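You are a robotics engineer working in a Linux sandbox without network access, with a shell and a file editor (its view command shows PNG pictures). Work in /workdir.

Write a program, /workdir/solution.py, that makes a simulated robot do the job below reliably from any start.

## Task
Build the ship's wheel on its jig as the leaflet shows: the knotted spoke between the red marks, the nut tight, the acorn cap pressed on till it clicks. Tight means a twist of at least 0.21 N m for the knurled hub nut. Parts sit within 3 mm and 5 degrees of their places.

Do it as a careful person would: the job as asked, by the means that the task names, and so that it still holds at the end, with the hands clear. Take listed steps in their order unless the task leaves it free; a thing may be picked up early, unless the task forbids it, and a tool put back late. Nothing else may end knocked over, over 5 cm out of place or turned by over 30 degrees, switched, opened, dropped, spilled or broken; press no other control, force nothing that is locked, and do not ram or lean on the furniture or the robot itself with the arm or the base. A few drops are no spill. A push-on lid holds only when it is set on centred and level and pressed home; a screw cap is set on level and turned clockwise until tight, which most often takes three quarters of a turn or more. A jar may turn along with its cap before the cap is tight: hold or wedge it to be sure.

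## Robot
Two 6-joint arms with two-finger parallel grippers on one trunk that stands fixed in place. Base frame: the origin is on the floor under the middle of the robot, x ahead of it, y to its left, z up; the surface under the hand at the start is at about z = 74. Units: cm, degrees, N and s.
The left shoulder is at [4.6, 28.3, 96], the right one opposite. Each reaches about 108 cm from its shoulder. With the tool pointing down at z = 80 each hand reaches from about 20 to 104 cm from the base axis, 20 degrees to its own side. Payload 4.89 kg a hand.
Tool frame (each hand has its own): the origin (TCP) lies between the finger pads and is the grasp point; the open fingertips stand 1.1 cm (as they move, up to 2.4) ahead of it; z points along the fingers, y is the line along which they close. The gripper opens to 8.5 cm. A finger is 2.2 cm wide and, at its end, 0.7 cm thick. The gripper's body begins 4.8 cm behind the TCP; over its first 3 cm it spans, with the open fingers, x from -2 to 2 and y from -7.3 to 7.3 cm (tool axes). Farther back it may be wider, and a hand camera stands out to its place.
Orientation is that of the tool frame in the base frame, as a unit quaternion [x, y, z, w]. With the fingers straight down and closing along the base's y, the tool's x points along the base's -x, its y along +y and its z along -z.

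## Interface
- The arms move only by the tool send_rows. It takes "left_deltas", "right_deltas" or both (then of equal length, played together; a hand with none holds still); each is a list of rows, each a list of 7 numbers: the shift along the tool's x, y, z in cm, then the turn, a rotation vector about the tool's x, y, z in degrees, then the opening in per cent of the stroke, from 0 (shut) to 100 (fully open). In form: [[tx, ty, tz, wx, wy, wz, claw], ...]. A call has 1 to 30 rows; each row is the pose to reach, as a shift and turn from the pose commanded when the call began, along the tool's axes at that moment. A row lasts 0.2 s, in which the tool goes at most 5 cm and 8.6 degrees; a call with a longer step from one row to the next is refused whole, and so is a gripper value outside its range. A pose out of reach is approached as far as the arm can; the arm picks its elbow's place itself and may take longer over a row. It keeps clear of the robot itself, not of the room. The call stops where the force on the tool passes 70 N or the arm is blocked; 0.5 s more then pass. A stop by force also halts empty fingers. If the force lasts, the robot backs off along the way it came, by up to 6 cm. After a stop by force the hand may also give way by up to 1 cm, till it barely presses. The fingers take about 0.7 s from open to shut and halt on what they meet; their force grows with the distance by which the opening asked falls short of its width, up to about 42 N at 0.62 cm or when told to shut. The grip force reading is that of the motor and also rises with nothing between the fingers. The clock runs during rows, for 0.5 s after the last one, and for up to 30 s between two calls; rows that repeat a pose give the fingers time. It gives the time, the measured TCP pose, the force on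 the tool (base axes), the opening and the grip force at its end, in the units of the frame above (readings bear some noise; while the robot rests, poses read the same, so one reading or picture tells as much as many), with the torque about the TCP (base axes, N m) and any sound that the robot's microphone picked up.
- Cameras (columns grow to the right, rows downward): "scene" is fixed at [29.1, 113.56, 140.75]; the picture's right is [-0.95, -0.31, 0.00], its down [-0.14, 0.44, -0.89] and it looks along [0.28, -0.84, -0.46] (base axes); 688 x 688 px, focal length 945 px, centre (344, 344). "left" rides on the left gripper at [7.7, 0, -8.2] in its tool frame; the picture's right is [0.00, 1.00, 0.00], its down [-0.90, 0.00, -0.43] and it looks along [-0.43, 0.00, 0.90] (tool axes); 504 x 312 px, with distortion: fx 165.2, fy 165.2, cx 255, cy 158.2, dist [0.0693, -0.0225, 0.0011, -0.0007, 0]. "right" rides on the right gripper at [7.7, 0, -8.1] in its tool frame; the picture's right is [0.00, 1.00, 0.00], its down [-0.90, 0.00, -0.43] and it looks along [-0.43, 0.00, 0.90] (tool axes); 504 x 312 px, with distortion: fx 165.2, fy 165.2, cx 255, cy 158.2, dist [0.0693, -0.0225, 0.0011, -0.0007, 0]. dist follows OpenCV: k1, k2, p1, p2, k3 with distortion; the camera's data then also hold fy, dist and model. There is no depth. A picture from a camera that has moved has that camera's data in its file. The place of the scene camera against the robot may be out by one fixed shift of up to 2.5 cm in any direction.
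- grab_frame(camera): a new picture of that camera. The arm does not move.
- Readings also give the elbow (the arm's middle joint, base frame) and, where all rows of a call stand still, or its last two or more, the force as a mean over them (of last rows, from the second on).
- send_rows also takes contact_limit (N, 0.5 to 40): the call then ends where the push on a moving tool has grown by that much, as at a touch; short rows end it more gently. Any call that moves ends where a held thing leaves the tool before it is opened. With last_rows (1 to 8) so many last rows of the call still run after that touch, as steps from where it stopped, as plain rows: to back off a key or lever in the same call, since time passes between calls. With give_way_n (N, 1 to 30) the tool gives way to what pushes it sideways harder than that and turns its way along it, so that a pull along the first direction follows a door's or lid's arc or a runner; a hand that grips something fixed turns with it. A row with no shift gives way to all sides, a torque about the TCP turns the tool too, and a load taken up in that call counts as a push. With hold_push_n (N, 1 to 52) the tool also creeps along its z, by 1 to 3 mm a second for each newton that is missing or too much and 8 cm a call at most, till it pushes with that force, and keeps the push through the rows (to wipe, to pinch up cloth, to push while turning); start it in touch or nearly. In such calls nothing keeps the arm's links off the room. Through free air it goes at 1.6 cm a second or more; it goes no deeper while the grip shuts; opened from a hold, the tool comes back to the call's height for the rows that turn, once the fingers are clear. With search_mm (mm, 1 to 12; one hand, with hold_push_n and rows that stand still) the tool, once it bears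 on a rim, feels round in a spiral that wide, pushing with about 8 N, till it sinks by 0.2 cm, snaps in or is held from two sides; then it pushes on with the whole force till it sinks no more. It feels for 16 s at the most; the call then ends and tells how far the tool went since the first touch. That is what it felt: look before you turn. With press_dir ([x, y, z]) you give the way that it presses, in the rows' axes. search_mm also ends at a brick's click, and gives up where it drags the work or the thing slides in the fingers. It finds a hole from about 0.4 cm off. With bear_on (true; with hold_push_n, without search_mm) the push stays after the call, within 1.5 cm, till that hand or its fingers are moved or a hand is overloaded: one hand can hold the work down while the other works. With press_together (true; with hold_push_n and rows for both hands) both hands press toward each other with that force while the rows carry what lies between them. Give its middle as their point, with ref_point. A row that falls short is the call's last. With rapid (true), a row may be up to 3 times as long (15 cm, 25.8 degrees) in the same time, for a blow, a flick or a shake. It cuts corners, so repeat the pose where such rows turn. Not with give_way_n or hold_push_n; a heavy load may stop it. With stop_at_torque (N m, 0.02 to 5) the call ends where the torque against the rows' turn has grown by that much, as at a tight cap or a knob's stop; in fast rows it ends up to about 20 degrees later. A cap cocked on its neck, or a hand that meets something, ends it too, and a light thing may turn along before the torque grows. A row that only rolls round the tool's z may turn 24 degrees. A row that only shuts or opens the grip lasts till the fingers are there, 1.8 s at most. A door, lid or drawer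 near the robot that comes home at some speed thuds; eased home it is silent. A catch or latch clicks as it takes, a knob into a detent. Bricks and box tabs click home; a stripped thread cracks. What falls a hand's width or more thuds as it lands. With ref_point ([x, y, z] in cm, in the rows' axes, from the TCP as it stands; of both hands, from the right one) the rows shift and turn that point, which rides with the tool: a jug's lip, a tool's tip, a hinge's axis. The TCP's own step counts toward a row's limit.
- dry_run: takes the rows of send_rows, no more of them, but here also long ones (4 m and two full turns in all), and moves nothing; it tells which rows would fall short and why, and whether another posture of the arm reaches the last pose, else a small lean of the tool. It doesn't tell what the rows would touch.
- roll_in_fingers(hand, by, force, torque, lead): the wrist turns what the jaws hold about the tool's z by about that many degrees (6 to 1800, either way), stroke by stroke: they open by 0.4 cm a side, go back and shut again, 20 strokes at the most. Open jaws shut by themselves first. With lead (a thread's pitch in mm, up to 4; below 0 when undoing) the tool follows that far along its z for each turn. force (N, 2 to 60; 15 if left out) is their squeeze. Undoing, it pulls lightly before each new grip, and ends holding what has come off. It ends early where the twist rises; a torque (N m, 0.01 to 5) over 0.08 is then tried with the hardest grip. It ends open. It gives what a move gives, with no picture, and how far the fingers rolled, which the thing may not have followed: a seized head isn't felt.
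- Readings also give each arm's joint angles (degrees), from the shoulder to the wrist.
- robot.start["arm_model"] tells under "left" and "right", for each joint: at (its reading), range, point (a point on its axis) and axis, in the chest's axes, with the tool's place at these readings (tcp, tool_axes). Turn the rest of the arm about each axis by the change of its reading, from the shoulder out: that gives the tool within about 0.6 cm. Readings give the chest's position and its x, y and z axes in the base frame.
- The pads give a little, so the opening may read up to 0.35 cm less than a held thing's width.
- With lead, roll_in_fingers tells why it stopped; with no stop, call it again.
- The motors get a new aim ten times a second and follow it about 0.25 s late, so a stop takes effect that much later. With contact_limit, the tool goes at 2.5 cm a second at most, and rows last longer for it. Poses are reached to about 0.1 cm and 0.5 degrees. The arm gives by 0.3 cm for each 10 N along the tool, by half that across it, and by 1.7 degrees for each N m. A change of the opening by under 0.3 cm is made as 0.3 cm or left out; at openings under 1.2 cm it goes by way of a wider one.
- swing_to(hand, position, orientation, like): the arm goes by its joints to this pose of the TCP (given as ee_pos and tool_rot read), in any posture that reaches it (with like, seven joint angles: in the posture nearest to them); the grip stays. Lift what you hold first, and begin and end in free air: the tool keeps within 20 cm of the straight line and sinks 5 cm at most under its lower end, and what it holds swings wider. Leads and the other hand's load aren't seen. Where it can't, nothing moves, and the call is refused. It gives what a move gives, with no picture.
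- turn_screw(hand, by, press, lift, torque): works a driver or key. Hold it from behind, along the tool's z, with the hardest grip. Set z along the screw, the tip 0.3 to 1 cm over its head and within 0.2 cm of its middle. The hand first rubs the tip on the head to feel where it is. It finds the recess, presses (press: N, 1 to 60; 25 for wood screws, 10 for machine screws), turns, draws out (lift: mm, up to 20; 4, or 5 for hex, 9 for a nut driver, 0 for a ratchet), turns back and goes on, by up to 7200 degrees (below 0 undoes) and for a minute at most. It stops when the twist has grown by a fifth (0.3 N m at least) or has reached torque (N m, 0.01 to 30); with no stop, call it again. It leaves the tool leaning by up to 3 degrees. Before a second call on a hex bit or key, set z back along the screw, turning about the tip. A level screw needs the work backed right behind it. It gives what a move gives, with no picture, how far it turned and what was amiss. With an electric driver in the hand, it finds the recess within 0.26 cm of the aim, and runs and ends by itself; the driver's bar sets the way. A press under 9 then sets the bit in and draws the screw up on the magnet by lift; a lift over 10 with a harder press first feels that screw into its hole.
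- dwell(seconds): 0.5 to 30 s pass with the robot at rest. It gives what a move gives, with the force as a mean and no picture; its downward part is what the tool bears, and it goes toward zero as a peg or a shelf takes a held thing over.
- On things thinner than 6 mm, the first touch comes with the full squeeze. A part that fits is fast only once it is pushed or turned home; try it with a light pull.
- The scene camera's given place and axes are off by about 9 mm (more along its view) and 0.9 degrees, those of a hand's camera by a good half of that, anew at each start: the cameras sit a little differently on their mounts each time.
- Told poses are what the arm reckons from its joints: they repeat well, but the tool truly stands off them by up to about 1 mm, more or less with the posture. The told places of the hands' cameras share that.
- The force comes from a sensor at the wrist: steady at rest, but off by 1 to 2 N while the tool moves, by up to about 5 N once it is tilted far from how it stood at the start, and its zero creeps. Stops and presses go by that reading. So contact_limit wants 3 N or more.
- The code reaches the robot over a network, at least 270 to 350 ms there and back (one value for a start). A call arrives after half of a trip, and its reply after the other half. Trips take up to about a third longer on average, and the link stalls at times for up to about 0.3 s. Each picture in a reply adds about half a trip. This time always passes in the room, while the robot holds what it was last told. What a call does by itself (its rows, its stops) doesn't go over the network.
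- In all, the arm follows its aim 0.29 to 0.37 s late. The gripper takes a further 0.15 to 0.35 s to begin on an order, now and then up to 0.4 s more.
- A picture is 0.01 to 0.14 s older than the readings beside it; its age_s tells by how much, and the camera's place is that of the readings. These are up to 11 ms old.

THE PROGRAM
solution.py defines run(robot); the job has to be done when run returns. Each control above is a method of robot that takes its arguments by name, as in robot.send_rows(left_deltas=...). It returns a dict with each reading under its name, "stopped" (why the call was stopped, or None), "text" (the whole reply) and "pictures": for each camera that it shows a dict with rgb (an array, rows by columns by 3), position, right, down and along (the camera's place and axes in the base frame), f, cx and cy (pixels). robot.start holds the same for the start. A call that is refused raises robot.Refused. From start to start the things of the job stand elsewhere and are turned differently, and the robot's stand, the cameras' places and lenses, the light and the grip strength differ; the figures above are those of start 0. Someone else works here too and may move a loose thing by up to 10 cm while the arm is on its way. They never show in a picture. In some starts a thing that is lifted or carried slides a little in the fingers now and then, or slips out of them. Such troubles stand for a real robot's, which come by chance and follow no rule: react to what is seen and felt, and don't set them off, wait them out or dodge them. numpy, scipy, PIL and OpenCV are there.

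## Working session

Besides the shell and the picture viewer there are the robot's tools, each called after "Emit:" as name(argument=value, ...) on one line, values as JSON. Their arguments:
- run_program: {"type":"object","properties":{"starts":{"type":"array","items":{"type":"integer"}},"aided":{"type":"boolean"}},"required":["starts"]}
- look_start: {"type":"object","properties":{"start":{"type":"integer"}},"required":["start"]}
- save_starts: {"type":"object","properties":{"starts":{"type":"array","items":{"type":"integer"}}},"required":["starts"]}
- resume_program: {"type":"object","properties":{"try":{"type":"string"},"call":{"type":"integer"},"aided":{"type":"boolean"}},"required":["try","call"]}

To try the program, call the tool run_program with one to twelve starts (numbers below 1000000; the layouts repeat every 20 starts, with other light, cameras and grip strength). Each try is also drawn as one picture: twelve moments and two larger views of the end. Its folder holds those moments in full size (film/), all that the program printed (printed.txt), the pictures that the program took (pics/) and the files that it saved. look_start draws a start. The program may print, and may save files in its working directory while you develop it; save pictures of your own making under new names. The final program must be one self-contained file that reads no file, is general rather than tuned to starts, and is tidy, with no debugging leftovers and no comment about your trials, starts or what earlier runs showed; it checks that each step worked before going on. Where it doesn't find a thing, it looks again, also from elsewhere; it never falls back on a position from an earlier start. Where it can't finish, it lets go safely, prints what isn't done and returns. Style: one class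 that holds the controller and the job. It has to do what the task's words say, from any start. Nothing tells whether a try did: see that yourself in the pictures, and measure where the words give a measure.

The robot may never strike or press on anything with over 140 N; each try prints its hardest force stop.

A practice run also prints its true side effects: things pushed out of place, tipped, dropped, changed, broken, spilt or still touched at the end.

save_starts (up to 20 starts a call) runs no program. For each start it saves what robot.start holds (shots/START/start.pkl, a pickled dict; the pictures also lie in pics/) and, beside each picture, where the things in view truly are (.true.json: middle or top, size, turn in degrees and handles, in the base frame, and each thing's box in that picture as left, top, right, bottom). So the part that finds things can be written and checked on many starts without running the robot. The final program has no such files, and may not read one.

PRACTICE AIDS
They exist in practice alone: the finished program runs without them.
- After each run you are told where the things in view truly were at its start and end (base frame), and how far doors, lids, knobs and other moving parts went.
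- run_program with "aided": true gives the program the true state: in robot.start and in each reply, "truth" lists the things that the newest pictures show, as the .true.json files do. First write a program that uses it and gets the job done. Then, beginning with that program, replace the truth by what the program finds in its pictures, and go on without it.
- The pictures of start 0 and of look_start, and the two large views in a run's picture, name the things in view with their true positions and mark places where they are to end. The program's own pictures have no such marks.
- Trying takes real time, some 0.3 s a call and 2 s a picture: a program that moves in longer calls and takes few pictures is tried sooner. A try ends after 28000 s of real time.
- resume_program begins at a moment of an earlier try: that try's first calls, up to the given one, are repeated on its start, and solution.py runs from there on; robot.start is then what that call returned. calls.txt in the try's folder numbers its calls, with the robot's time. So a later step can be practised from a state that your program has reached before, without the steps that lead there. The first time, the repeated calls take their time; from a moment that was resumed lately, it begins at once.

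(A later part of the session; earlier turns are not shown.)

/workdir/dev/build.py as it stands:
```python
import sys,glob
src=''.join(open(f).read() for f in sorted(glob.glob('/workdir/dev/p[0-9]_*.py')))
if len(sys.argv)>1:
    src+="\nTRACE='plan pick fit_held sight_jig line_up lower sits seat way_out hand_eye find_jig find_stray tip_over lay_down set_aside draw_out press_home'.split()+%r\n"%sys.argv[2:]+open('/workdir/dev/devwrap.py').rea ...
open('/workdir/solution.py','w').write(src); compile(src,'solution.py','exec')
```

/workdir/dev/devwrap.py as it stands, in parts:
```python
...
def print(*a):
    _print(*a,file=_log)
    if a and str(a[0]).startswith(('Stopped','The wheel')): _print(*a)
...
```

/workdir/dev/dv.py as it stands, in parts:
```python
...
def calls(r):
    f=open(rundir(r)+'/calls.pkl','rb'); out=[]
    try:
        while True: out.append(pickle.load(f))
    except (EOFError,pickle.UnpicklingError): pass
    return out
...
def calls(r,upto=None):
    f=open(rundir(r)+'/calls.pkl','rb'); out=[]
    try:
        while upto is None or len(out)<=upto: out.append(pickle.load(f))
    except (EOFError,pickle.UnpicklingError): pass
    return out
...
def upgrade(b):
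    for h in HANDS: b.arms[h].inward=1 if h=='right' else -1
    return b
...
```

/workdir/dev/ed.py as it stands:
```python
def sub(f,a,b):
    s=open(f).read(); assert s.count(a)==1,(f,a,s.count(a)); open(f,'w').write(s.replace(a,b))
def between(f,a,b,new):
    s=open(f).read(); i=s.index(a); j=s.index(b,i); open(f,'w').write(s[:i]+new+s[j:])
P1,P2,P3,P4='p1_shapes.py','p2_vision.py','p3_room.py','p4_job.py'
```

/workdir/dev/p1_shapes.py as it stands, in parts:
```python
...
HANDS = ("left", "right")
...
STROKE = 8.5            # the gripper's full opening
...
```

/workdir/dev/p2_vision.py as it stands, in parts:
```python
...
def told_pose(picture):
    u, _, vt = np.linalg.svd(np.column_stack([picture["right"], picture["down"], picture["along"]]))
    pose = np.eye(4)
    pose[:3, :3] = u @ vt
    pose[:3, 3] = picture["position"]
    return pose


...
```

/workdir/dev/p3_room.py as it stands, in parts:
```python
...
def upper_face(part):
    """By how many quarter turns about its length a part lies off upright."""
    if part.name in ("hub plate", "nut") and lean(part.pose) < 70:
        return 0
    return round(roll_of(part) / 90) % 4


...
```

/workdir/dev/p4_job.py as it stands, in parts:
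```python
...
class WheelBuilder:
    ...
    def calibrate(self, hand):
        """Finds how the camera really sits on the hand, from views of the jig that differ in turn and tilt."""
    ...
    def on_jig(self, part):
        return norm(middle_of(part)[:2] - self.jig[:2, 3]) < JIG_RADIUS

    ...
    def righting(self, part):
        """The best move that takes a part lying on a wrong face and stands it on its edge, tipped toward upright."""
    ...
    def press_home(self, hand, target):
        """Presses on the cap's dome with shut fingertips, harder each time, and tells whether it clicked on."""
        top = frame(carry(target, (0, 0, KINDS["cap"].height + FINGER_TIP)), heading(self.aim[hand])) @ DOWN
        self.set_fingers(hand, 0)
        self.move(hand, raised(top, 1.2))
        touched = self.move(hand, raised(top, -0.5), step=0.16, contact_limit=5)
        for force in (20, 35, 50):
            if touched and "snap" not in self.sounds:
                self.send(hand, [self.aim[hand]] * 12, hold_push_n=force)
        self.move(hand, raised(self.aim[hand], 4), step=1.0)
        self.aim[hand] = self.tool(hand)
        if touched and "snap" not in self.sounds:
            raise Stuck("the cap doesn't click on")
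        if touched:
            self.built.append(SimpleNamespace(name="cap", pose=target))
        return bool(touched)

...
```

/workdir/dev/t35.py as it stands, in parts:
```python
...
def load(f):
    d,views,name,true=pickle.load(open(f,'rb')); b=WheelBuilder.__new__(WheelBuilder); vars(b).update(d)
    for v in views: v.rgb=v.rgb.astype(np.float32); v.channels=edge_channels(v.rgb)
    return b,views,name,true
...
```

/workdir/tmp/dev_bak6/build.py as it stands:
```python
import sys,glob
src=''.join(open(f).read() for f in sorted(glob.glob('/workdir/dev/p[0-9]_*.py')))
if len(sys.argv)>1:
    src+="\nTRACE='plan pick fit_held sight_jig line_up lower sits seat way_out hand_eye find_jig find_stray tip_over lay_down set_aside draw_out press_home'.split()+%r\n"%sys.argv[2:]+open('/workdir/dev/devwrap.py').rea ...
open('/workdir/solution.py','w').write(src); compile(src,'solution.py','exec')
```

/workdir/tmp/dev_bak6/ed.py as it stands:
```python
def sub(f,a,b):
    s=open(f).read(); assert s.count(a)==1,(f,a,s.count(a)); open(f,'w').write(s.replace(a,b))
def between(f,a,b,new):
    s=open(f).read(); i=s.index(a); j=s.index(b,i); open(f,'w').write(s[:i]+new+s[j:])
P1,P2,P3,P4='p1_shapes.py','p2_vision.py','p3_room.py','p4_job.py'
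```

Emit:
run_program(starts=[6011,6013,6005,6018,6007,6014], aided=true)

```text
start 6011: the program ran to its end; ended at 944 s after 363 calls; force stops 0; side effects: none; picture: runs/035_start6011/film.png
truly, at the start (base frame, cm): knotted king spoke middle [63.0, -30.0, 76.1], turned -90.0 degrees; turned wheel spoke middle [60.8, 30.2, 76.1], turned 90.0 degrees; turned wheel spoke middle [65.7, 30.0, 76.1], turned 90.0 degrees; turned wheel spoke middle [70.6, 30.4, 76.1], turned 90.0 degrees; turned wheel spoke middle [75.5, 30.2, 76.1], turned 90.0 degrees; turned wheel spoke middle [80.4, 30.0, 76.1], turned 90.0 degrees; turned wheel spoke middle [85.3, 30.4, 76.1], turned 90.0 degrees; turned wheel spoke middle [90.2, 30.2, 76.1], turned 90.0 degrees; curved rim piece middle [88.7, -21.5, 76.3], turned 0.0 degrees; curved rim piece middle [88.7, -33.5, 76.3], turned 0.0 degrees; curved rim piece middle [82.5, -21.5, 76.3], turned 0.0 degrees; curved rim piece middle [82.5, -33.5, 76.3], turned 0.0 degrees; curved rim piece middle [76.3, -21.5, 76.3], turned 0.0 degrees; curved rim piece middle [76.3, -33.5, 76.3], turned 0.0 degrees; curved rim piece middle [70.1, -21.5, 76.3], turned 0.0 degrees; curved rim piece middle [70.1, -33.5, 76.3], turned 0.0 degrees
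truly, at the end (base frame, cm): knotted king spoke middle [85.5, 0.0, 78.3], turned 0.0 degrees; turned wheel spoke middle [82.5, -7.0, 78.3], turned -45.0 degrees; turned wheel spoke middle [75.5, -9.9, 78.3], turned -90.0 degrees; turned wheel spoke middle [68.6, -7.0, 78.3], turned -135.0 degrees; turned wheel spoke middle [65.6, 0.0, 78.3], turned 180.0 degrees; turned wheel spoke middle [68.5, 7.0, 78.3], turned 135.0 degrees; turned wheel spoke middle [82.5, 7.0, 78.3], turned 45.0 degrees; turned wheel spoke middle [75.5, 9.9, 78.3], turned 90.0 degrees; curved rim piece middle [79.4, -9.5, 78.5], turned -68.0 degrees; curved rim piece middle [66.0, -4.0, 78.5], turned -157.0 degrees; curved rim piece middle [71.6, -9.5, 78.5], turned -113.0 degrees; curved rim piece middle [71.6, 9.5, 78.5], turned 112.0 degrees; curved rim piece middle [85.1, -3.9, 78.5], turned -23.0 degrees; curved rim piece middle [79.5, 9.5, 78.5], turned 68.0 degrees; curved rim piece middle [85.1, 3.9, 78.5], turned 23.0 degrees; curved rim piece middle [66.0, 3.9, 78.5], turned 158.0 degrees
The wheel is built: the nut is tight and the cap has clicked on.

start 6013: the program ran to its end; ended at 999 s after 389 calls; force stops 0; side effects: none; picture: runs/035_start6013/film.png
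truly, at the start (base frame, cm): knotted king spoke middle [73.0, -20.0, 76.1], turned -90.0 degrees; turned wheel spoke middle [70.8, 40.2, 76.1], turned 90.0 degrees; turned wheel spoke middle [75.7, 40.0, 76.1], turned 90.0 degrees; turned wheel spoke middle [80.6, 40.4, 76.1], turned 90.0 degrees; turned wheel spoke middle [85.5, 40.2, 76.1], turned 90.0 degrees; turned wheel spoke middle [90.4, 40.0, 76.1], turned 90.0 degrees; turned wheel spoke middle [95.3, 40.4, 76.1], turned 90.0 degrees; turned wheel spoke middle [100.2, 40.2, 76.1], turned 90.0 degrees; curved rim piece middle [98.7, -11.5, 76.3], turned 0.0 degrees; curved rim piece middle [98.7, -23.5, 76.3], turned 0.0 degrees; curved rim piece middle [92.5, -11.5, 76.3], turned 0.0 degrees; curved rim piece middle [92.5, -23.5, 76.3], turned 0.0 degrees; curved rim piece middle [86.3, -11.5, 76.3], turned 0.0 degrees; curved rim piece middle [86.3, -23.5, 76.3], turned 0.0 degrees; curved rim piece middle [80.1, -11.5, 76.3], turned 0.0 degrees; curved rim piece middle [80.1, -23.5, 76.3], turned 0.0 degrees
truly, at the end (base frame, cm): knotted king spoke middle [95.4, 10.0, 78.3], turned 0.0 degrees; turned wheel spoke middle [85.5, 0.1, 78.3], turned -90.0 degrees; turned wheel spoke middle [78.5, 17.0, 78.3], turned 135.0 degrees; turned wheel spoke middle [92.5, 17.0, 78.3], turned 45.0 degrees; turned wheel spoke middle [75.6, 10.0, 78.3], turned 180.0 degrees; turned wheel spoke middle [85.5, 19.8, 78.3], turned 90.0 degrees; turned wheel spoke middle [78.5, 3.0, 78.3], turned -135.0 degrees; turned wheel spoke middle [92.5, 2.9, 78.3], turned -45.0 degrees; curved rim piece middle [94.9, 13.9, 78.5], turned 22.0 degrees; curved rim piece middle [95.0, 6.0, 78.5], turned -22.0 degrees; curved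 rim piece middle [89.4, 0.4, 78.5], turned -68.0 degrees; curved rim piece middle [76.0, 13.9, 78.5], turned 158.0 degrees; curved rim piece middle [81.6, 0.5, 78.5], turned -113.0 degrees; curved rim piece middle [81.5, 19.5, 78.5], turned 112.0 degrees; curved rim piece middle [89.4, 19.5, 78.5], turned 68.0 degrees; curved rim piece middle [76.0, 6.1, 78.5], turned -158.0 degrees
The wheel is built: the nut is tight and the cap has clicked on.

start 6005: the program ran to its end; ended at 926 s after 359 calls; force stops 0; side effects: none; picture: runs/035_start6005/film.png
truly, at the start (base frame, cm): knotted king spoke middle [53.0, -30.0, 76.1], turned -90.0 degrees; turned wheel spoke middle [50.8, 30.2, 76.1], turned 90.0 degrees; turned wheel spoke middle [55.7, 30.0, 76.1], turned 90.0 degrees; turned wheel spoke middle [60.6, 30.4, 76.1], turned 90.0 degrees; turned wheel spoke middle [65.5, 30.2, 76.1], turned 90.0 degrees; turned wheel spoke middle [70.4, 30.0, 76.1], turned 90.0 degrees; turned wheel spoke middle [75.3, 30.4, 76.1], turned 90.0 degrees; turned wheel spoke middle [80.2, 30.2, 76.1], turned 90.0 degrees; curved rim piece middle [78.7, -21.5, 76.3], turned 0.0 degrees; curved rim piece middle [78.7, -33.5, 76.3], turned 0.0 degrees; curved rim piece middle [72.5, -21.5, 76.3], turned 0.0 degrees; curved rim piece middle [72.5, -33.5, 76.3], turned 0.0 degrees; curved rim piece middle [66.3, -21.5, 76.3], turned 0.0 degrees; curved rim piece middle [66.3, -33.5, 76.3], turned 0.0 degrees; curved rim piece middle [60.1, -21.5, 76.3], turned 0.0 degrees; curved rim piece middle [58.2, -32.1, 76.3], turned 9.0 degrees
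truly, at the end (base frame, cm): knotted king spoke middle [75.5, -0.1, 78.3], turned 0.0 degrees; turned wheel spoke middle [65.5, -9.9, 78.3], turned -90.0 degrees; turned wheel spoke middle [72.5, -7.0, 78.3], turned -45.0 degrees; turned wheel spoke middle [58.5, -7.0, 78.3], turned -135.0 degrees; turned wheel spoke middle [65.5, 9.8, 78.3], turned 90.0 degrees; turned wheel spoke middle [58.5, 6.9, 78.3], turned 135.0 degrees; turned wheel spoke middle [72.5, 6.9, 78.3], turned 45.0 degrees; turned wheel spoke middle [55.6, 0.0, 78.3], turned 180.0 degrees; curved rim piece middle [75.1, -4.0, 78.5], turned -23.0 degrees; curved rim piece middle [56.0, -3.9, 78.5], turned -158.0 degrees; curved rim piece middle [61.5, -9.5, 78.5], turned -113.0 degrees; curved rim piece middle [69.4, 9.5, 78.5], turned 67.0 degrees; curved rim piece middle [69.4, -9.6, 78.5], turned -67.0 degrees; curved rim piece middle [61.5, 9.4, 78.5], turned 113.0 degrees; curved rim piece middle [75.0, 3.9, 78.5], turned 23.0 degrees; curved rim piece middle [56.0, 3.9, 78.5], turned 157.0 degrees
The wheel is built: the nut is tight and the cap has clicked on.

start 6018: the program ran to its end; ended at 1013 s after 390 calls; force stops 0; side effects: none; picture: runs/035_start6018/film.png
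truly, at the start (base frame, cm): knotted king spoke middle [68.0, -25.0, 76.1], turned -90.0 degrees; turned wheel spoke middle [65.8, 35.2, 76.1], turned 90.0 degrees; turned wheel spoke middle [70.7, 35.0, 76.1], turned 90.0 degrees; turned wheel spoke middle [75.6, 35.4, 76.1], turned 90.0 degrees; turned wheel spoke middle [80.5, 35.2, 76.1], turned 90.0 degrees; turned wheel spoke middle [85.4, 35.0, 76.1], turned 90.0 degrees; turned wheel spoke middle [90.3, 35.4, 76.1], turned 90.0 degrees; turned wheel spoke middle [95.2, 35.2, 76.1], turned 90.0 degrees; curved rim piece middle [93.7, -16.5, 76.3], turned 0.0 degrees; curved rim piece middle [93.7, -28.5, 76.3], turned 0.0 degrees; curved rim piece middle [87.5, -16.5, 76.3], turned 0.0 degrees; curved rim piece middle [87.5, -28.5, 76.3], turned 0.0 degrees; curved rim piece middle [81.3, -16.5, 76.3], turned 0.0 degrees; curved rim piece middle [81.3, -28.5, 76.3], turned 0.0 degrees; curved rim piece middle [75.1, -16.5, 76.3], turned 0.0 degrees; curved rim piece middle [75.1, -28.5, 76.3], turned 0.0 degrees
truly, at the end (base frame, cm): knotted king spoke middle [90.5, 5.0, 78.3], turned 0.0 degrees; turned wheel spoke middle [87.5, 12.0, 78.3], turned 45.0 degrees; turned wheel spoke middle [80.5, -5.0, 78.3], turned -90.0 degrees; turned wheel spoke middle [80.5, 14.9, 78.3], turned 90.0 degrees; turned wheel spoke middle [70.6, 4.9, 78.3], turned 180.0 degrees; turned wheel spoke middle [73.5, 11.9, 78.3], turned 135.0 degrees; turned wheel spoke middle [73.5, -2.1, 78.3], turned -135.0 degrees; turned wheel spoke middle [87.5, -2.0, 78.3], turned -45.0 degrees; curved rim piece middle [90.0, 1.0, 78.5], turned -23.0 degrees; curved rim piece middle [84.4, -4.5, 78.5], turned -67.0 degrees;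 curved rim piece middle [76.5, -4.6, 78.5], turned -113.0 degrees; curved rim piece middle [71.0, 1.0, 78.5], turned -158.0 degrees; curved rim piece middle [90.1, 8.8, 78.5], turned 22.0 degrees; curved rim piece middle [76.5, 14.5, 78.5], turned 113.0 degrees; curved rim piece middle [84.5, 14.5, 78.5], turned 67.0 degrees; curved rim piece middle [71.0, 8.9, 78.5], turned 157.0 degrees
The wheel is built: the nut is tight and the cap has clicked on.

start 6007: the program ran to its end; ended at 966 s after 377 calls; force stops 1, the hardest at 70 N; side effects: none; picture: runs/035_start6007/film.png
truly, at the start (base frame, cm): knotted king spoke middle [63.0, -35.0, 76.1], turned -90.0 degrees; turned wheel spoke middle [60.8, 25.2, 76.1], turned 90.0 degrees; turned wheel spoke middle [65.7, 25.0, 76.1], turned 90.0 degrees; turned wheel spoke middle [70.6, 25.4, 76.1], turned 90.0 degrees; turned wheel spoke middle [75.5, 25.2, 76.1], turned 90.0 degrees; turned wheel spoke middle [80.4, 25.0, 76.1], turned 90.0 degrees; turned wheel spoke middle [85.3, 25.4, 76.1], turned 90.0 degrees; turned wheel spoke middle [90.2, 25.2, 76.1], turned 90.0 degrees; curved rim piece middle [88.7, -26.5, 76.3], turned 0.0 degrees; curved rim piece middle [88.7, -38.5, 76.3], turned 0.0 degrees; curved rim piece middle [82.5, -26.5, 76.3], turned 0.0 degrees; curved rim piece middle [82.5, -38.5, 76.3], turned 0.0 degrees; curved rim piece middle [76.3, -26.5, 76.3], turned 0.0 degrees; curved rim piece middle [76.3, -38.5, 76.3], turned 0.0 degrees; curved rim piece middle [68.2, -25.8, 76.3], turned -14.0 degrees; curved rim piece middle [70.1, -38.5, 76.3], turned 0.0 degrees
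truly, at the end (base frame, cm): knotted king spoke middle [85.5, -5.0, 78.3], turned 0.0 degrees; turned wheel spoke middle [75.5, -14.9, 78.3], turned -90.0 degrees; turned wheel spoke middle [68.5, 2.0, 78.3], turned 135.0 degrees; turned wheel spoke middle [82.5, 2.0, 78.3], turned 45.0 degrees; turned wheel spoke middle [75.5, 4.9, 78.3], turned 90.0 degrees; turned wheel spoke middle [68.5, -12.0, 78.3], turned -135.0 degrees; turned wheel spoke middle [65.6, -5.0, 78.3], turned 180.0 degrees; turned wheel spoke middle [82.5, -12.0, 78.3], turned -45.0 degrees; curved rim piece middle [71.5, -14.5, 78.5], turned -113.0 degrees; curved rim piece middle [79.5, 4.5, 78.5], turned 67.0 degrees; curved rim piece middle [79.5, -14.5, 78.5], turned -67.0 degrees; curved rim piece middle [85.0, -1.1, 78.5], turned 22.0 degrees; curved rim piece middle [65.9, -9.0, 78.5], turned -157.0 degrees; curved rim piece middle [71.5, 4.5, 78.5], turned 113.0 degrees; curved rim piece middle [85.0, -9.0, 78.5], turned -23.0 degrees; curved rim piece middle [65.9, -1.1, 78.5], turned 157.0 degrees
The wheel is built: the nut is tight and the cap has clicked on.

start 6014: the program ran to its end; ended at 1197 s after 446 calls; force stops 0; side effects: none; picture: runs/035_start6014/film.png
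truly, at the start (base frame, cm): knotted king spoke middle [73.0, -40.0, 76.1], turned -90.0 degrees; turned wheel spoke middle [70.8, 20.2, 76.1], turned 90.0 degrees; turned wheel spoke middle [75.7, 20.0, 76.1], turned 90.0 degrees; turned wheel spoke middle [80.6, 20.4, 76.1], turned 90.0 degrees; turned wheel spoke middle [85.7, 18.9, 76.1], turned 101.0 degrees; turned wheel spoke middle [90.4, 20.0, 76.1], turned 90.0 degrees; turned wheel spoke middle [95.3, 20.4, 76.1], turned 90.0 degrees; turned wheel spoke middle [100.2, 20.2, 76.1], turned 90.0 degrees; curved rim piece middle [98.7, -31.5, 76.3], turned 0.0 degrees; curved rim piece middle [98.7, -43.5, 76.3], turned 0.0 degrees; curved rim piece middle [92.5, -31.5, 76.3], turned 0.0 degrees; curved rim piece middle [92.5, -43.5, 76.3], turned 0.0 degrees; curved rim piece middle [86.3, -31.5, 76.3], turned 0.0 degrees; curved rim piece middle [86.3, -43.5, 76.3], turned 0.0 degrees; curved rim piece middle [80.1, -31.5, 76.3], turned 0.0 degrees; curved rim piece middle [80.1, -43.5, 76.3], turned 0.0 degrees
truly, at the end (base frame, cm): knotted king spoke middle [95.4, -10.1, 78.3], turned 0.0 degrees; turned wheel spoke middle [85.5, -19.9, 78.3], turned -90.0 degrees; turned wheel spoke middle [92.4, -17.0, 78.3], turned -45.0 degrees; turned wheel spoke middle [78.5, -17.0, 78.3], turned -135.0 degrees; turned wheel spoke middle [75.6, -10.0, 78.3], turned -180.0 degrees; turned wheel spoke middle [78.5, -3.0, 78.3], turned 135.0 degrees; turned wheel spoke middle [85.5, -0.2, 78.3], turned 90.0 degrees; turned wheel spoke middle [92.5, -3.0, 78.3], turned 45.0 degrees; curved rim piece middle [95.0, -14.0, 78.5], turned -22.0 degrees; curved rim piece middle [94.9, -6.0, 78.5], turned 23.0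 degrees; curved rim piece middle [76.0, -14.0, 78.5], turned -157.0 degrees; curved rim piece middle [89.4, -0.6, 78.5], turned 67.0 degrees; curved rim piece middle [81.6, -19.5, 78.5], turned -113.0 degrees; curved rim piece middle [76.0, -6.0, 78.5], turned 157.0 degrees; curved rim piece middle [89.4, -19.6, 78.5], turned -68.0 degrees; curved rim piece middle [81.5, -0.5, 78.5], turned 113.0 degrees
The wheel is built: the nut is tight and the cap has clicked on.
```

```bash
cd /workdir/dev; cp ../tmp/solution_031.py ../solution.py; python3 events.py '035_*' | cut -c1-200
```

```text
035_start6005 moves 19 searches 0 BUILT
035_start6007 moves 20 searches 2 BUILT
  @107 spoke l t0 r0: pick!
  @110 spoke l t0 r0: stray:l0.0 0.81
035_start6011 moves 19 searches 0 BUILT
035_start6013 moves 21 searches 1 BUILT
  @152 spoke l t0 r-10: lay_down
  @232 rim r t-30 r0: lay_down
035_start6014 moves 24 searches 1 BUILT
  @41 king r t15 r0: pick!
  @44 king r t0 r0: stray:l0.0 0.78, lay_down
  @186 spoke l t-15 r-10: lay_down
  @201 spoke r t15 r0: stray:l0.0 0.64
  @275 rim r t0 r5: lay_down
  @408 cap l t22 r0: lay_down
035_start6018 moves 20 searches 1 BUILT
  @139 spoke l t0 r0: pick!
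  @143 spoke l t0 r0: stray:l0.0 0.81
  @337 nut r t0 r0: stray:l0.0 0.77
```

```bash
cd /workdir/runs; md5sum ../solution.py; grep -n "stopped" 035_start6007/log.txt | grep -v "changed by as muc\|torque" | cut -c1-260; n=$(grep -n "stopped" 035_start6007/log.txt | grep -v "changed by as muc\|torque" | head -1 | cut -d: -f1); sed -n "$((n-8)),$((n+10))p" 035_start6007/log.txt | cut -c1-260
```

```text
d325a5d723633743a98cc5a3ac5647e0  ../solution.py
67:  #55 send_rows r n=19 {'contact_limit': 9} [85.03, -4.99, 79.95] F [-0.1, 0.0, 0.7] M [0.01, -0.05, 0.04] w 1.99 43.7 q7 16.5 t 126.7 stopped in row 19 (right hand): the force on the tool changed by as mu 
329:  #200 send_rows r n=22 {'contact_limit': 9} [71.34, 4.8, 80.03] F [-0.3, -0.3, 1.5] M [0.0, -0.04, 0.02] w 2.56 43.9 q7 2.4 t 433.1 stopped in row 22 (right hand): the force on the tool changed by as mu 
358:  #215 send_rows r n=22 {'contact_limit': 9} [79.53, -14.76, 79.99] F [0.5, -0.1, 0.3] M [0.03, 0.06, 0.04] w 2.56 43.4 q7 -11.0 t 462.1 stopped in row 22 (right hand): the force on the tool changed by as mu 
388:  #231 send_rows r n=22 {'contact_limit': 9} [65.74, -8.97, 80.66] F [0.0, -0.1, -0.3] M [-0.01, 0.02, 0.03] w 2.56 43.9 q7 85.5 t 494.4 stopped in row 19 (right hand): the force on the tool changed by as mu 
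389:  #232 send_rows r n=5 {'hold_push_n': 10, 'search_mm': 2.5, 'press_dir': [-0.006131600347690771, -0.0055154395297173225, 0.9999659911236828]} [65.63, -9.09, 79.95] F [0.9, -0.1, 0.2] M [0.02, -0.02, 0.03] w 2.56 43.9 q7 85.0 t 500.5 stopped in row 5 (righ
418:  #247 send_rows r n=22 {'contact_limit': 9} [85.22, -0.9, 80.0] F [-0.4, 0.1, 1.3] M [-0.03, 0.03, 0.05] w 2.56 44.2 q7 86.2 t 530.2 stopped in row 22 (right hand): the force on the tool changed by as mu 
477:  #278 send_rows r n=23 {'contact_limit': 9} [65.65, -1.24, 79.94] F [-0.7, 0.4, 1.4] M [-0.02, -0.08, 0.04] w 2.56 44.4 q7 -45.9 t 595.3 stopped in row 23 (right hand): the force on the tool changed by as mu 
508:  #295 send_rows r n=22 {'contact_limit': 9} [79.49, 4.86, 79.98] F [-0.2, -0.1, 1.5] M [0.05, -0.08, 0.06] w 2.56 43.3 q7 45.4 t 630.2 stopped in row 22 (right hand): the force on the tool changed by as mu 
537:  #310 send_rows r n=22 {'contact_limit': 9} [71.26, -14.67, 79.96] F [-0.7, -0.3, 1.0] M [0.04, -0.11, 0.03] w 2.56 44.0 q7 35.8 t 660.6 stopped in row 22 (right hand): the force on the tool changed by as mu 
600:  #345 send_rows r n=21 {'contact_limit': 9} [75.48, -4.97, 83.88] F [-0.9, -1.0, 0.8] M [0.12, -0.15, 0.07] w 3.08 43.9 q7 -11.0 t 734.6 stopped in row 21 (right hand): the force on the tool changed by as mu 
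635:  #366 send_rows l n=5 {'hold_push_n': 10, 'search_mm': 2.5, 'press_dir': [0.0038604902822660264, -0.0010481331129051884, 0.9999919989838694]} [75.4, -4.89, 85.01] F [-0.9, 0.3, 1.2] M [-0.02, -0.08, 0.05] w 1.81 43.7 q7 -5.6 t 942.4 stopped in row 5 (left
643:  #373 send_rows l n=12 {'hold_push_n': 35} [75.47, -5.01, 86.49] F [-0.1, -0.1, 1.1] M [0.01, -0.11, 0.04] w 0.0 33.8 q7 -5.5 t 955.8 stopped in row 2 (left hand): the force on the tool passed its limit a ['stops so far: 1, the hardest at 70 N']
fit_held(king spoke) -> {pose=[75.50 -5.14 81.35 y0.3 l0.5] match=0.63 count=87}
sight_jig() -> {pose=[75.51 -4.99 76.56 y-0.1 l0.1] match=0.73 count=252}
  #52 send_rows r n=1  [85.0, -5.01, 82.43] F [0.0, 0.6, 0.2] M [-0.08, 0.01, 0.05] w 1.99 43.5 q7 16.5 t 119.7  
  #53 grab_frame
fit_held(king spoke) -> {pose=[75.48 -4.96 79.79 y-0.3 l0.3] match=0.60 count=83}
sight_jig() -> {pose=[75.47 -4.97 76.59 y-0.1 l0.1] match=0.73 count=228}
  #54 send_rows r n=1  [85.04, -5.0, 82.49] F [0.3, 0.3, -0.4] M [-0.03, 0.04, 0.05] w 1.99 43.9 q7 16.5 t 121.5  
line_up(right) -> [85.00 -4.99 79.99 y-0.0 l0.5] 14s
  #55 send_rows r n=19 {'contact_limit': 9} [85.03, -4.99, 79.95] F [-0.1, 0.0, 0.7] M [0.01, -0.05, 0.04] w 1.99 43.7 q7 16.5 t 126.7 stopped in row 19 (right hand): the force on the tool changed by as mu 
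lower(right) -> True 10s
  #56 send_rows r n=1  [85.03, -4.98, 79.95] F [0.1, 0.3, 0.3] M [-0.02, 0.01, 0.05] w 3.0 0.1 q7 16.5 t 128.2  
  #57 send_rows r n=4  [84.96, -5.0, 83.42] F [-0.2, 0.2, -1.0] M [0.0, -0.05, 0.04] w 3.0 0.0 q7 16.4 t 130.0  
  #58 grab_frame
sight_jig() -> {pose=[75.51 -4.95 76.58 y-0.1 l0.1] match=0.74 count=273}
sits(king spoke) -> True
seat(right) -> True 30s
MOVE True real 149
STATE 58 open 18
plan() -> {cost=1.72 hand=left hold={opening=3.00 site=9.5/-0 face=0 turn=0 tilt=0 roll=0 back=0} spin=0 entry=(1, spoke, [0.00 0.00 0.80 y-90.0 l0.0]) target=[75.51 -4.95 77.43 y-90.1 l0.0] part={name=spoke pose=[60.88 15.34 75.20 y90.0 l0.1] match=0.74 count
```

```bash
cd /workdir/runs; awk '/^STATE 41 /,/^STATE 44 /' 035_start6014/log.txt | cut -c1-220; awk '/^STATE 139 /,/^STATE 143 /' 035_start6018/log.txt | cut -c1-220; grep -h "search_mm" 035_*/log.txt | cut -c1-30,120-330
```

```text
STATE 41 open 19
plan() -> {cost=3.22 hand=right hold={opening=3.00 site=9.5/-0 face=0 turn=0 tilt=15 roll=0 back=0} spin=0 entry=(0, king spoke, [0.00 0.00 0.80 y-0.0 l0.0]) target=[85.48 -9.95 77.47 y-0.1 l0.0] part={name=king spoke po
  #42 send_rows r n=14  [73.03, -38.07, 81.33] F [0.2, -0.9, 0.0] M [0.09, 0.05, 0.0] w 2.97 0.1 q7 87.3 t 99.6  
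  #43 grab_frame
pick(right) -> False 7s
  #44 send_rows r n=2  [73.06, -38.12, 88.04] F [0.2, -1.2, -0.5] M [0.1, 0.05, 0.02] w 2.97 0.1 q7 87.1 t 101.6  
MOVE False real 112
STATE 44 open 19
STATE 139 open 13
plan() -> {cost=2.42 hand=left hold={opening=3.00 site=9.5/-0 face=0 turn=0 tilt=0 roll=0 back=0} spin=0 entry=(1, spoke, [0.00 0.00 0.80 y135.0 l0.0]) target=[80.45 4.94 77.40 y134.9 l0.0] part={name=spoke pose=[85.38 2
  #140 send_rows l n=21  [81.88, 23.7, 82.48] F [0.0, -0.8, -0.5] M [0.12, -0.01, 0.01] w 2.99 0.0 q7 26.1 t 302.6  
  #141 send_rows l n=9  [85.29, 34.58, 81.16] F [-0.2, -0.7, -0.2] M [0.1, -0.05, 0.02] w 2.99 0.1 q7 85.6 t 305.4  
  #142 grab_frame
pick(left) -> False 8s
  #143 send_rows l n=2  [85.28, 34.55, 87.93] F [0.0, -0.5, -0.6] M [0.09, -0.02, -0.01] w 2.99 0.0 q7 85.5 t 307.3  
MOVE False real 412
STATE 143 open 13
  #232 send_rows r n=5 {'hold_5, 0.9999659911236828]} [65.63, -9.09, 79.95] F [0.9, -0.1, 0.2] M [0.02, -0.02, 0.03] w 2.56 43.9 q7 85.0 t 500.5 stopped in row 5 (right hand): it sank and bears again, or is held fro ['the right tool went sin
  #366 send_rows l n=5 {'hold_4, 0.9999919989838694]} [75.4, -4.89, 85.01] F [-0.9, 0.3, 1.2] M [-0.02, -0.08, 0.05] w 1.81 43.7 q7 -5.6 t 942.4 stopped in row 5 (left hand): it sank and bears again, or is held from ['the left tool went sinc
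  #328 send_rows r n=5 {'hold_7908133779932981]} [94.77, 4.77, 80.22] F [-0.2, -0.8, 3.0] M [0.07, 0.15, 0.13] w 2.55 39.4 q7 -45.8 t 702.1 stopped in row 5 (right hand): it sank and bears again, or is held fro ['the right tool went since th
  #306 send_rows l n=5 {'hold_.6537444863453327]} [94.43, -4.41, 80.38] F [-0.5, -0.2, 1.1] M [0.05, -0.03, 0.09] w 2.55 33.7 q7 -42.8 t 706.1 stopped in row 5 (left hand): it sank and bears again, or is held from ['the left tool went since 
  #266 send_rows r n=5 {'hold_2, 0.9999500461074369]} [70.71, 9.04, 79.9] F [-1.0, -1.3, -0.6] M [0.05, -0.04, 0.03] w 2.55 36.3 q7 -38.5 t 581.2 stopped in row 5 (right hand): it sank and bears again, or is held fro ['the right tool went si
```

```bash
cd /workdir/runs; sed -n "628,650p" 035_start6007/log.txt | cut -c1-250; for d in 035_* 032_start6019; do echo $d; grep -B1 -A1 "hold_push_n': [235][05]}" $d/log.txt | cut -c1-250; done; cd ../dev; python3 - <<'E'
from dv import *
C=calls('035_start6007')
for i in (371,372,373): print(i,[l for l in C[i][2]['text'].split('\n') if not l.startswith(('right_','chest','left_j','left_e'))])
E
```

```text
  #362 send_rows l n=1  [75.45, -4.94, 86.79] F [0.0, 0.0, 0.1] M [-0.01, -0.03, 0.04] w 1.81 43.6 q7 -5.6 t 934.1  
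  #363 grab_frame
fit_held(cap) -> {pose=[75.49 -4.98 83.99 y-30.2 l0.1] match=0.81 count=30}
sight_jig() -> {pose=[75.48 -4.94 76.59 y-0.1 l0.2] match=0.71 count=1184}
  #364 send_rows l n=1  [75.45, -4.94, 86.77] F [0.0, 0.0, -0.1] M [0.0, -0.02, 0.05] w 1.81 44.0 q7 -5.5 t 936.2  
line_up(left) -> [75.42 -4.88 84.74 y-30.4 l0.5] 12s
  #365 send_rows l n=15 {'contact_limit': 9} [75.45, -4.88, 85.83] F [-0.7, 0.1, 1.2] M [0.06, 0.03, 0.04] w 1.81 43.9 q7 -5.6 t 939.2 stopped in row 11 (left hand): the force on the tool changed by as muc 
  #366 send_rows l n=5 {'hold_push_n': 10, 'search_mm': 2.5, 'press_dir': [0.0038604902822660264, -0.0010481331129051884, 0.9999919989838694]} [75.4, -4.89, 85.01] F [-0.9, 0.3, 1.2] M [-0.02, -0.08, 0.05] w 1.81 43.7 q7 -5.6 t 942.4 stopped in row 5
lower(left) -> True 23s
  #367 send_rows l n=1  [75.4, -4.89, 85.01] F [-0.4, 0.1, 0.1] M [-0.01, -0.07, 0.05] w 2.75 0.1 q7 -5.6 t 943.9  
  #368 send_rows l n=4  [75.39, -4.88, 88.46] F [0.0, 0.0, -0.3] M [0.0, -0.03, 0.03] w 2.79 0.0 q7 -5.6 t 945.6  
  #369 send_rows l n=1  [75.39, -4.88, 88.47] F [-0.1, 0.1, -0.3] M [-0.01, -0.04, 0.02] w 0.0 35.9 q7 -5.6 t 947.3  
  #370 send_rows l n=1  [75.44, -4.98, 87.75] F [-0.4, -0.2, 0.6] M [0.02, -0.08, 0.04] w 0.0 35.0 q7 -5.5 t 948.4  
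  #371 send_rows l n=11 {'contact_limit': 5} [75.42, -4.97, 86.67] F [-0.4, 0.4, 1.2] M [-0.04, -0.04, 0.04] w 0.0 34.9 q7 -5.5 t 951.3 stopped in row 10 (left hand): the force on the tool changed by as muc 
  #372 send_rows l n=12 {'hold_push_n': 20} [75.55, -4.98, 86.56] F [-1.8, 3.3, 19.7] M [0.06, 0.0, 0.05] w 0.0 33.9 q7 -5.5 t 954.6  
  #373 send_rows l n=12 {'hold_push_n': 35} [75.47, -5.01, 86.49] F [-0.1, -0.1, 1.1] M [0.01, -0.11, 0.04] w 0.0 33.8 q7 -5.5 t 955.8 stopped in row 2 (left hand): the force on the tool passed its limit a ['stops so far: 1, the hardest at 70 N']
  #374 send_rows l n=12 {'hold_push_n': 50} [75.48, -5.01, 86.46] F [-11.7, 6.6, 50.5] M [0.25, 0.12, 0.06] w 0.0 33.8 q7 -5.4 t 959.1  ['heard: snap', 'stops so far: 1, the hardest at 70 N']
  #375 send_rows l n=4  [75.61, -4.98, 87.63] F [-0.3, 0.3, 0.1] M [-0.03, -0.08, 0.04] w 0.0 35.0 q7 -5.6 t 960.8  ['stops so far: 1, the hardest at 70 N']
press_home(left) -> True 54s
seat(left) -> True 94s
MOVE True real 1781
The wheel is built: the nut is tight and the cap has clicked on.
  #376 send_rows l n=2  [75.56, -4.99, 94.05] F [-0.2, -0.1, -0.1] M [0.02, -0.06, 0.04] w 0.0 35.5 q7 -5.6 t 962.2  ['stops so far: 1, the hardest at 70 N']
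035_start6005
  #355 send_rows l n=11 {'contact_limit': 5} [65.48, -0.08, 86.71] F [-0.4, -0.2, 1.4] M [0.03, -0.03, 0.0] w 0.0 30.8 q7 -5.4 t 916.2 stopped in row 10 (left hand): the force on the tool changed by as muc 
  #356 send_rows l n=12 {'hold_push_n': 20} [65.53, -0.06, 86.58] F [-5.4, 2.8, 20.4] M [0.1, 0.04, 0.0] w 0.0 30.9 q7 -5.3 t 919.6  ['heard: snap']
  #357 send_rows l n=4  [65.49, -0.04, 89.56] F [0.1, -0.5, -0.3] M [0.08, -0.01, 0.0] w 0.0 32.7 q7 -5.4 t 921.4  
035_start6007
  #371 send_rows l n=11 {'contact_limit': 5} [75.42, -4.97, 86.67] F [-0.4, 0.4, 1.2] M [-0.04, -0.04, 0.04] w 0.0 34.9 q7 -5.5 t 951.3 stopped in row 10 (left hand): the force on the tool changed by as muc 
  #372 send_rows l n=12 {'hold_push_n': 20} [75.55, -4.98, 86.56] F [-1.8, 3.3, 19.7] M [0.06, 0.0, 0.05] w 0.0 33.9 q7 -5.5 t 954.6  
  #373 send_rows l n=12 {'hold_push_n': 35} [75.47, -5.01, 86.49] F [-0.1, -0.1, 1.1] M [0.01, -0.11, 0.04] w 0.0 33.8 q7 -5.5 t 955.8 stopped in row 2 (left hand): the force on the tool passed its limit a ['stops so far: 1, the hardest at 70 N']
  #374 send_rows l n=12 {'hold_push_n': 50} [75.48, -5.01, 86.46] F [-11.7, 6.6, 50.5] M [0.25, 0.12, 0.06] w 0.0 33.8 q7 -5.4 t 959.1  ['heard: snap', 'stops so far: 1, the hardest at 70 N']
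  #375 send_rows l n=4  [75.61, -4.98, 87.63] F [-0.3, 0.3, 0.1] M [-0.03, -0.08, 0.04] w 0.0 35.0 q7 -5.6 t 960.8  ['stops so far: 1, the hardest at 70 N']
035_start6011
  #359 send_rows l n=11 {'contact_limit': 5} [75.53, -0.01, 86.73] F [-0.8, -0.2, 1.6] M [0.08, -0.05, -0.03] w 0.0 28.4 q7 -8.2 t 933.5 stopped in row 10 (left hand): the force on the tool changed by as muc 
  #360 send_rows l n=12 {'hold_push_n': 20} [75.53, 0.01, 86.58] F [-4.3, 2.5, 18.9] M [0.01, 0.05, -0.02] w 0.0 28.7 q7 -8.2 t 936.9  ['heard: snap']
  #361 send_rows l n=4  [75.52, 0.01, 89.49] F [-0.4, -0.2, -0.8] M [0.04, -0.01, -0.04] w 0.0 31.1 q7 -8.2 t 938.7  
035_start6013
  #384 send_rows l n=11 {'contact_limit': 5} [85.52, 9.93, 86.69] F [0.1, 0.2, 0.7] M [-0.07, 0.01, 0.02] w 0.0 30.2 q7 13.4 t 985.1 stopped in row 11 (left hand): the force on the tool changed by as muc 
  #385 send_rows l n=12 {'hold_push_n': 20} [85.59, 10.01, 86.61] F [-1.3, 2.3, 19.4] M [0.01, 0.08, 0.03] w 0.0 29.8 q7 13.3 t 988.4  
  #386 send_rows l n=12 {'hold_push_n': 35} [85.56, 10.03, 86.55] F [-5.6, 4.2, 35.2] M [0.03, 0.15, 0.01] w 0.0 29.8 q7 13.4 t 991.7  ['heard: snap']
  #387 send_rows l n=4  [85.53, 10.01, 88.48] F [-0.2, 0.0, -0.7] M [-0.02, -0.03, -0.02] w 0.0 32.2 q7 13.3 t 993.5  
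035_start6014
  #442 send_rows r n=11 {'contact_limit': 5} [85.44, -9.87, 86.63] F [1.6, -0.2, 0.5] M [0.01, 0.24, 0.03] w 0.0 23.9 q7 12.8 t 1186.3 stopped in row 11 (right hand): the force on the tool changed by as mu 
  #443 send_rows r n=12 {'hold_push_n': 20} [85.47, -9.89, 86.49] F [-3.2, -2.0, 20.8] M [-0.07, 0.42, 0.02] w 0.0 24.0 q7 12.8 t 1189.6  ['heard: snap']
  #444 send_rows r n=4  [85.45, -9.9, 89.37] F [1.3, -0.7, -0.6] M [0.06, 0.18, 0.0] w 0.0 26.9 q7 12.8 t 1191.4  
035_start6018
  #386 send_rows l n=11 {'contact_limit': 5} [80.37, 4.96, 86.67] F [-0.7, -0.3, 2.0] M [0.1, -0.01, 0.01] w 0.0 26.8 q7 -13.2 t 1002.6 stopped in row 10 (left hand): the force on the tool changed by as muc 
  #387 send_rows l n=12 {'hold_push_n': 20} [80.43, 4.98, 86.56] F [-5.3, 1.7, 20.6] M [0.13, 0.03, -0.03] w 0.0 27.5 q7 -13.2 t 1006.0  ['heard: snap']
  #388 send_rows l n=4  [80.37, 4.94, 89.55] F [-0.5, -0.6, 0.1] M [0.08, -0.05, -0.02] w 0.0 29.9 q7 -13.2 t 1007.8  
032_start6019
  #562 send_rows l n=11 {'contact_limit': 5} [70.48, -4.99, 86.76] F [-1.1, 1.0, 0.6] M [-0.14, -0.12, 0.0] w 0.0 24.2 q7 -3.3 t 1341.2 stopped in row 10 (left hand): the force on the tool changed by as muc 
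  #563 send_rows l n=12 {'hold_push_n': 20} [70.5, -5.05, 86.62] F [-3.1, 2.0, 20.4] M [-0.13, -0.03, 0.01] w 0.0 23.9 q7 -3.3 t 1344.6  ['heard: snap']
  #564 send_rows l n=4  [70.49, -5.02, 89.58] F [-0.8, 0.4, -0.4] M [-0.08, -0.13, -0.02] w 0.0 27.2 q7 -3.3 t 1346.3  
371 ['clock: 951.3', 'left_tool_rot: [0.262, 0.965, 0.0, 0.002]', 'left_ft_force: [-0.4, 0.4, 1.2]', 'left_moment: [-0.04, -0.04, 0.04]', 'left_grip_width: 0.0', 'left_finger_force: 34.9', "left joints allow a turn about the tool's z of: [170.0, -180.0]", "stopped in row 10 (left hand): the force on the tool changed by as much as was asked; the commanded pose now lies on the row's line, as far along as the tool got"]
372 ['clock: 954.6', 'left_tool_rot: [0.262, 0.965, 0.001, 0.006]', 'left_ft_force: [-1.8, 3.3, 19.7]', 'left_mean force: [-1.43, 2.67, 17.62]', 'left_moment: [0.06, 0.0, 0.05]', 'left_grip_width: 0.0', 'left_finger_force: 33.9', "left joints allow a turn about the tool's z of: [170.0, -180.0]"]
373 ['clock: 955.8', 'left_tool_rot: [0.262, 0.965, 0.0, 0.005]', 'left_ft_force: [-0.1, -0.1, 1.1]', 'left_mean force: [-3.1, 3.15, 23.76]', 'left_moment: [0.01, -0.11, 0.04]', 'left_grip_width: 0.0', 'left_finger_force: 33.8', "left joints allow a turn about the tool's z of: [170.0, -180.0]", 'stops so far: 1, the hardest at 70 N', 'stopped in row 2 (left hand): the force on the tool passed its limit at 70 N (the readings are from after the stop); the commanded pose is now the measured one']
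```

```bash
cd /workdir/dev; cat > /tmp/e.py <<'E'
from ed import *
sub(P4,"for force in (20, 35, 50):","for force in (20, 35, 50, 50):")
E
PYTHONPATH=. python3 /tmp/e.py; cat eauto.py; cat t39.py | head -30; ls ../strays | wc -l
```

```text
CASES=[('027_start4003',200,3),('021_start4019',733,2),('021_start4015',72,4)]
def run(robot):
    for d,n,moves in CASES:
        st=pickle.load(open(f'/workdir/runs/{d}/state_{n}.pkl','rb'))
        if abs(st['reading']['clock']-robot.start['clock'])<3 and norm(np.subtract(st['reading']['left_ee_pos'],robot.start['left_ee_pos']))<1: break
    else: raise SystemError('no case %s'%robot.start['clock'])
    b=make(robot,(d,n))
    try:
        for _ in range(moves):
            if b.open_seats: b.next_move()
    except Exception: print('Stopped',traceback.format_exc())
from t35 import *
F={**pickle.load(open('/workdir/tmp/stray0.pkl','rb')),**pickle.load(open('/workdir/tmp/stray1.pkl','rb'))}
for f in sorted(glob.glob('/workdir/strays/'+(sys.argv[2] if len(sys.argv)>2 else '*')))[int(sys.argv[1])::2]:
    k=os.path.basename(f)[:-4]
    if k not in F: continue
    b,views,name,true=load(f); upgrade(b); vars(b).setdefault('mishaps',[]); P=F[k]; b.loose.append(P); t0=time.time()
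    try:
        m=b.plan(); h=m.hold
        how='T' if h.face else 'S' if m.entry else 'R'
        r=f"{'' if m.part is P else 'OTHER '}{how}{m.cost:.0f} {m.hand[0]} s{[x is h.site for x in KINDS[name].sites].index(True)} t{h.tilt} r{h.roll:.0f} b{h.back}"
    except Stuck as e: r='*** STUCK'
    print(f"{k} {name[:5]} lean{lean(P.pose):.0f}{'J' if b.on_jig(P) else ''} z{middle_of(P)[2]:.1f}: {r} {time.time()-t0:.0f}s",flush=True)
50
```

```bash
cd /workdir/dev; grep -n "make_view" t35.py | head -3; cat > t52.py <<'E'
from t35 import *
import dv,t35
F={**pickle.load(open('/workdir/tmp/stray0.pkl','rb')),**pickle.load(open('/workdir/tmp/stray1.pkl','rb'))}
mv=dv.make_view
def old_view(p,c,m,w): return mv(p,(told_pose(p)@inv(m))[:3,3],c,m,w)
t35.make_view=old_view
for f in sorted(glob.glob('/workdir/strays/*'))[int(sys.argv[1])::2]:
    k=os.path.basename(f)[:-4]
    if k not in F or not upper_face(F[k]) or F[k].name=='cap': continue
    b,views,name,true=load(f); upgrade(b); P=F[k]; b.loose.append(P); out=[]
    for tip in (40,47):
        dv.TIP=tip; t=time.time(); m=b.righting(P); out.append(f"{tip}: {m.cost:.1f}"+(f" t{m.hold.tilt} b{m.hold.back}" if m.cost<99 else '')+f" {time.time()-t:.0f}s")
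    print(k,name[:5],'face',upper_face(P),'J' if b.on_jig(P) else '',*out,flush=True)
E
python3 t52.py 0 > /tmp/a0 2>&1 & python3 t52.py 1 > /tmp/a1 2>&1; wait; cat /tmp/a0 /tmp/a1 | cut -c1-160
python3 - <<'E'
s=open('eauto.py').read()
s="CASES=[('032_start6007',139,3),('032_start6016',219,3),('032_start6014',338,3),('032_start6018',433,4),('032_start6001',368,2)]\n"+s[s.index('def run'):]
s=s.replace("    try:\n","    try:\n        for h in sorted(HANDS,key=lambda h:h in b.parked): b.opening[h]=STROKE; b.calibrate(h)\n")
open('eauto.py','w').write(s)
E
python3 build.py eauto.py
```

```text
4001_428 rim p face 1  40: 2.2 t0 b0 1s 47: 2.4 t0 b0 1s
4003_72 spoke face 1  40: 5.4 t0 b0 1s 47: 5.5 t0 b0 1s
4006_331 rim p face 3  40: 9.9 t8 b0.2 2s 47: 9.9 t8 b0.2 2s
4008_330 rim p face 3  40: 8.4 t0 b0.45 2s 47: 8.5 t0 b0.45 2s
4009_355 rim p face 3  40: 3.2 t0 b0 1s 47: 3.1 t0 b0 1s
4014_108 spoke face 3 J 40: 2.5 t0 b0 1s 47: 3.1 t0 b0 1s
4017_217 spoke face 3  40: 2.0 t0 b0 1s 47: 2.0 t0 b0 1s
4017_54 king  face 1 J 40: 4.0 t0 b0 1s 47: 99.0 1s
4019_255 spoke face 3  40: 1.5 t0 b0 1s 47: 1.5 t0 b0 1s
4019_531 rim p face 2  40: 2.0 t0 b0 1s 47: 2.0 t0 b0 1s
4001_256 rim p face 2  40: 3.3 t0 b0 1s 47: 3.3 t0 b0 1s
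4003_172 spoke face 2 J 40: 3.6 t0 b0 1s 47: 4.0 t0 b0 2s
4004_70 spoke face 2  40: 8.4 t0 b0.2 1s 47: 17.4 t8 b0.2 1s
4005_144 spoke face 3  40: 2.5 t0 b0 1s 47: 3.2 t0 b0 1s
4012_167 spoke face 1 J 40: 2.5 t0 b0 1s 47: 2.6 t0 b0 1s
4012_53 king  face 3 J 40: 3.8 t0 b0 1s 47: 99.0 1s
4014_398 rim p face 3  40: 8.1 t0 b0.2 2s 47: 8.1 t0 b0.2 2s
4015_72 spoke face 2  40: 27.0 t8 b0 2s 47: 27.9 t8 b0 2s
4019_146 spoke face 2  40: 3.8 t0 b0 2s 47: 3.9 t0 b0 1s
4019_272 spoke face 3  40: 1.5 t0 b0 1s 47: 1.5 t0 b0 1s
```

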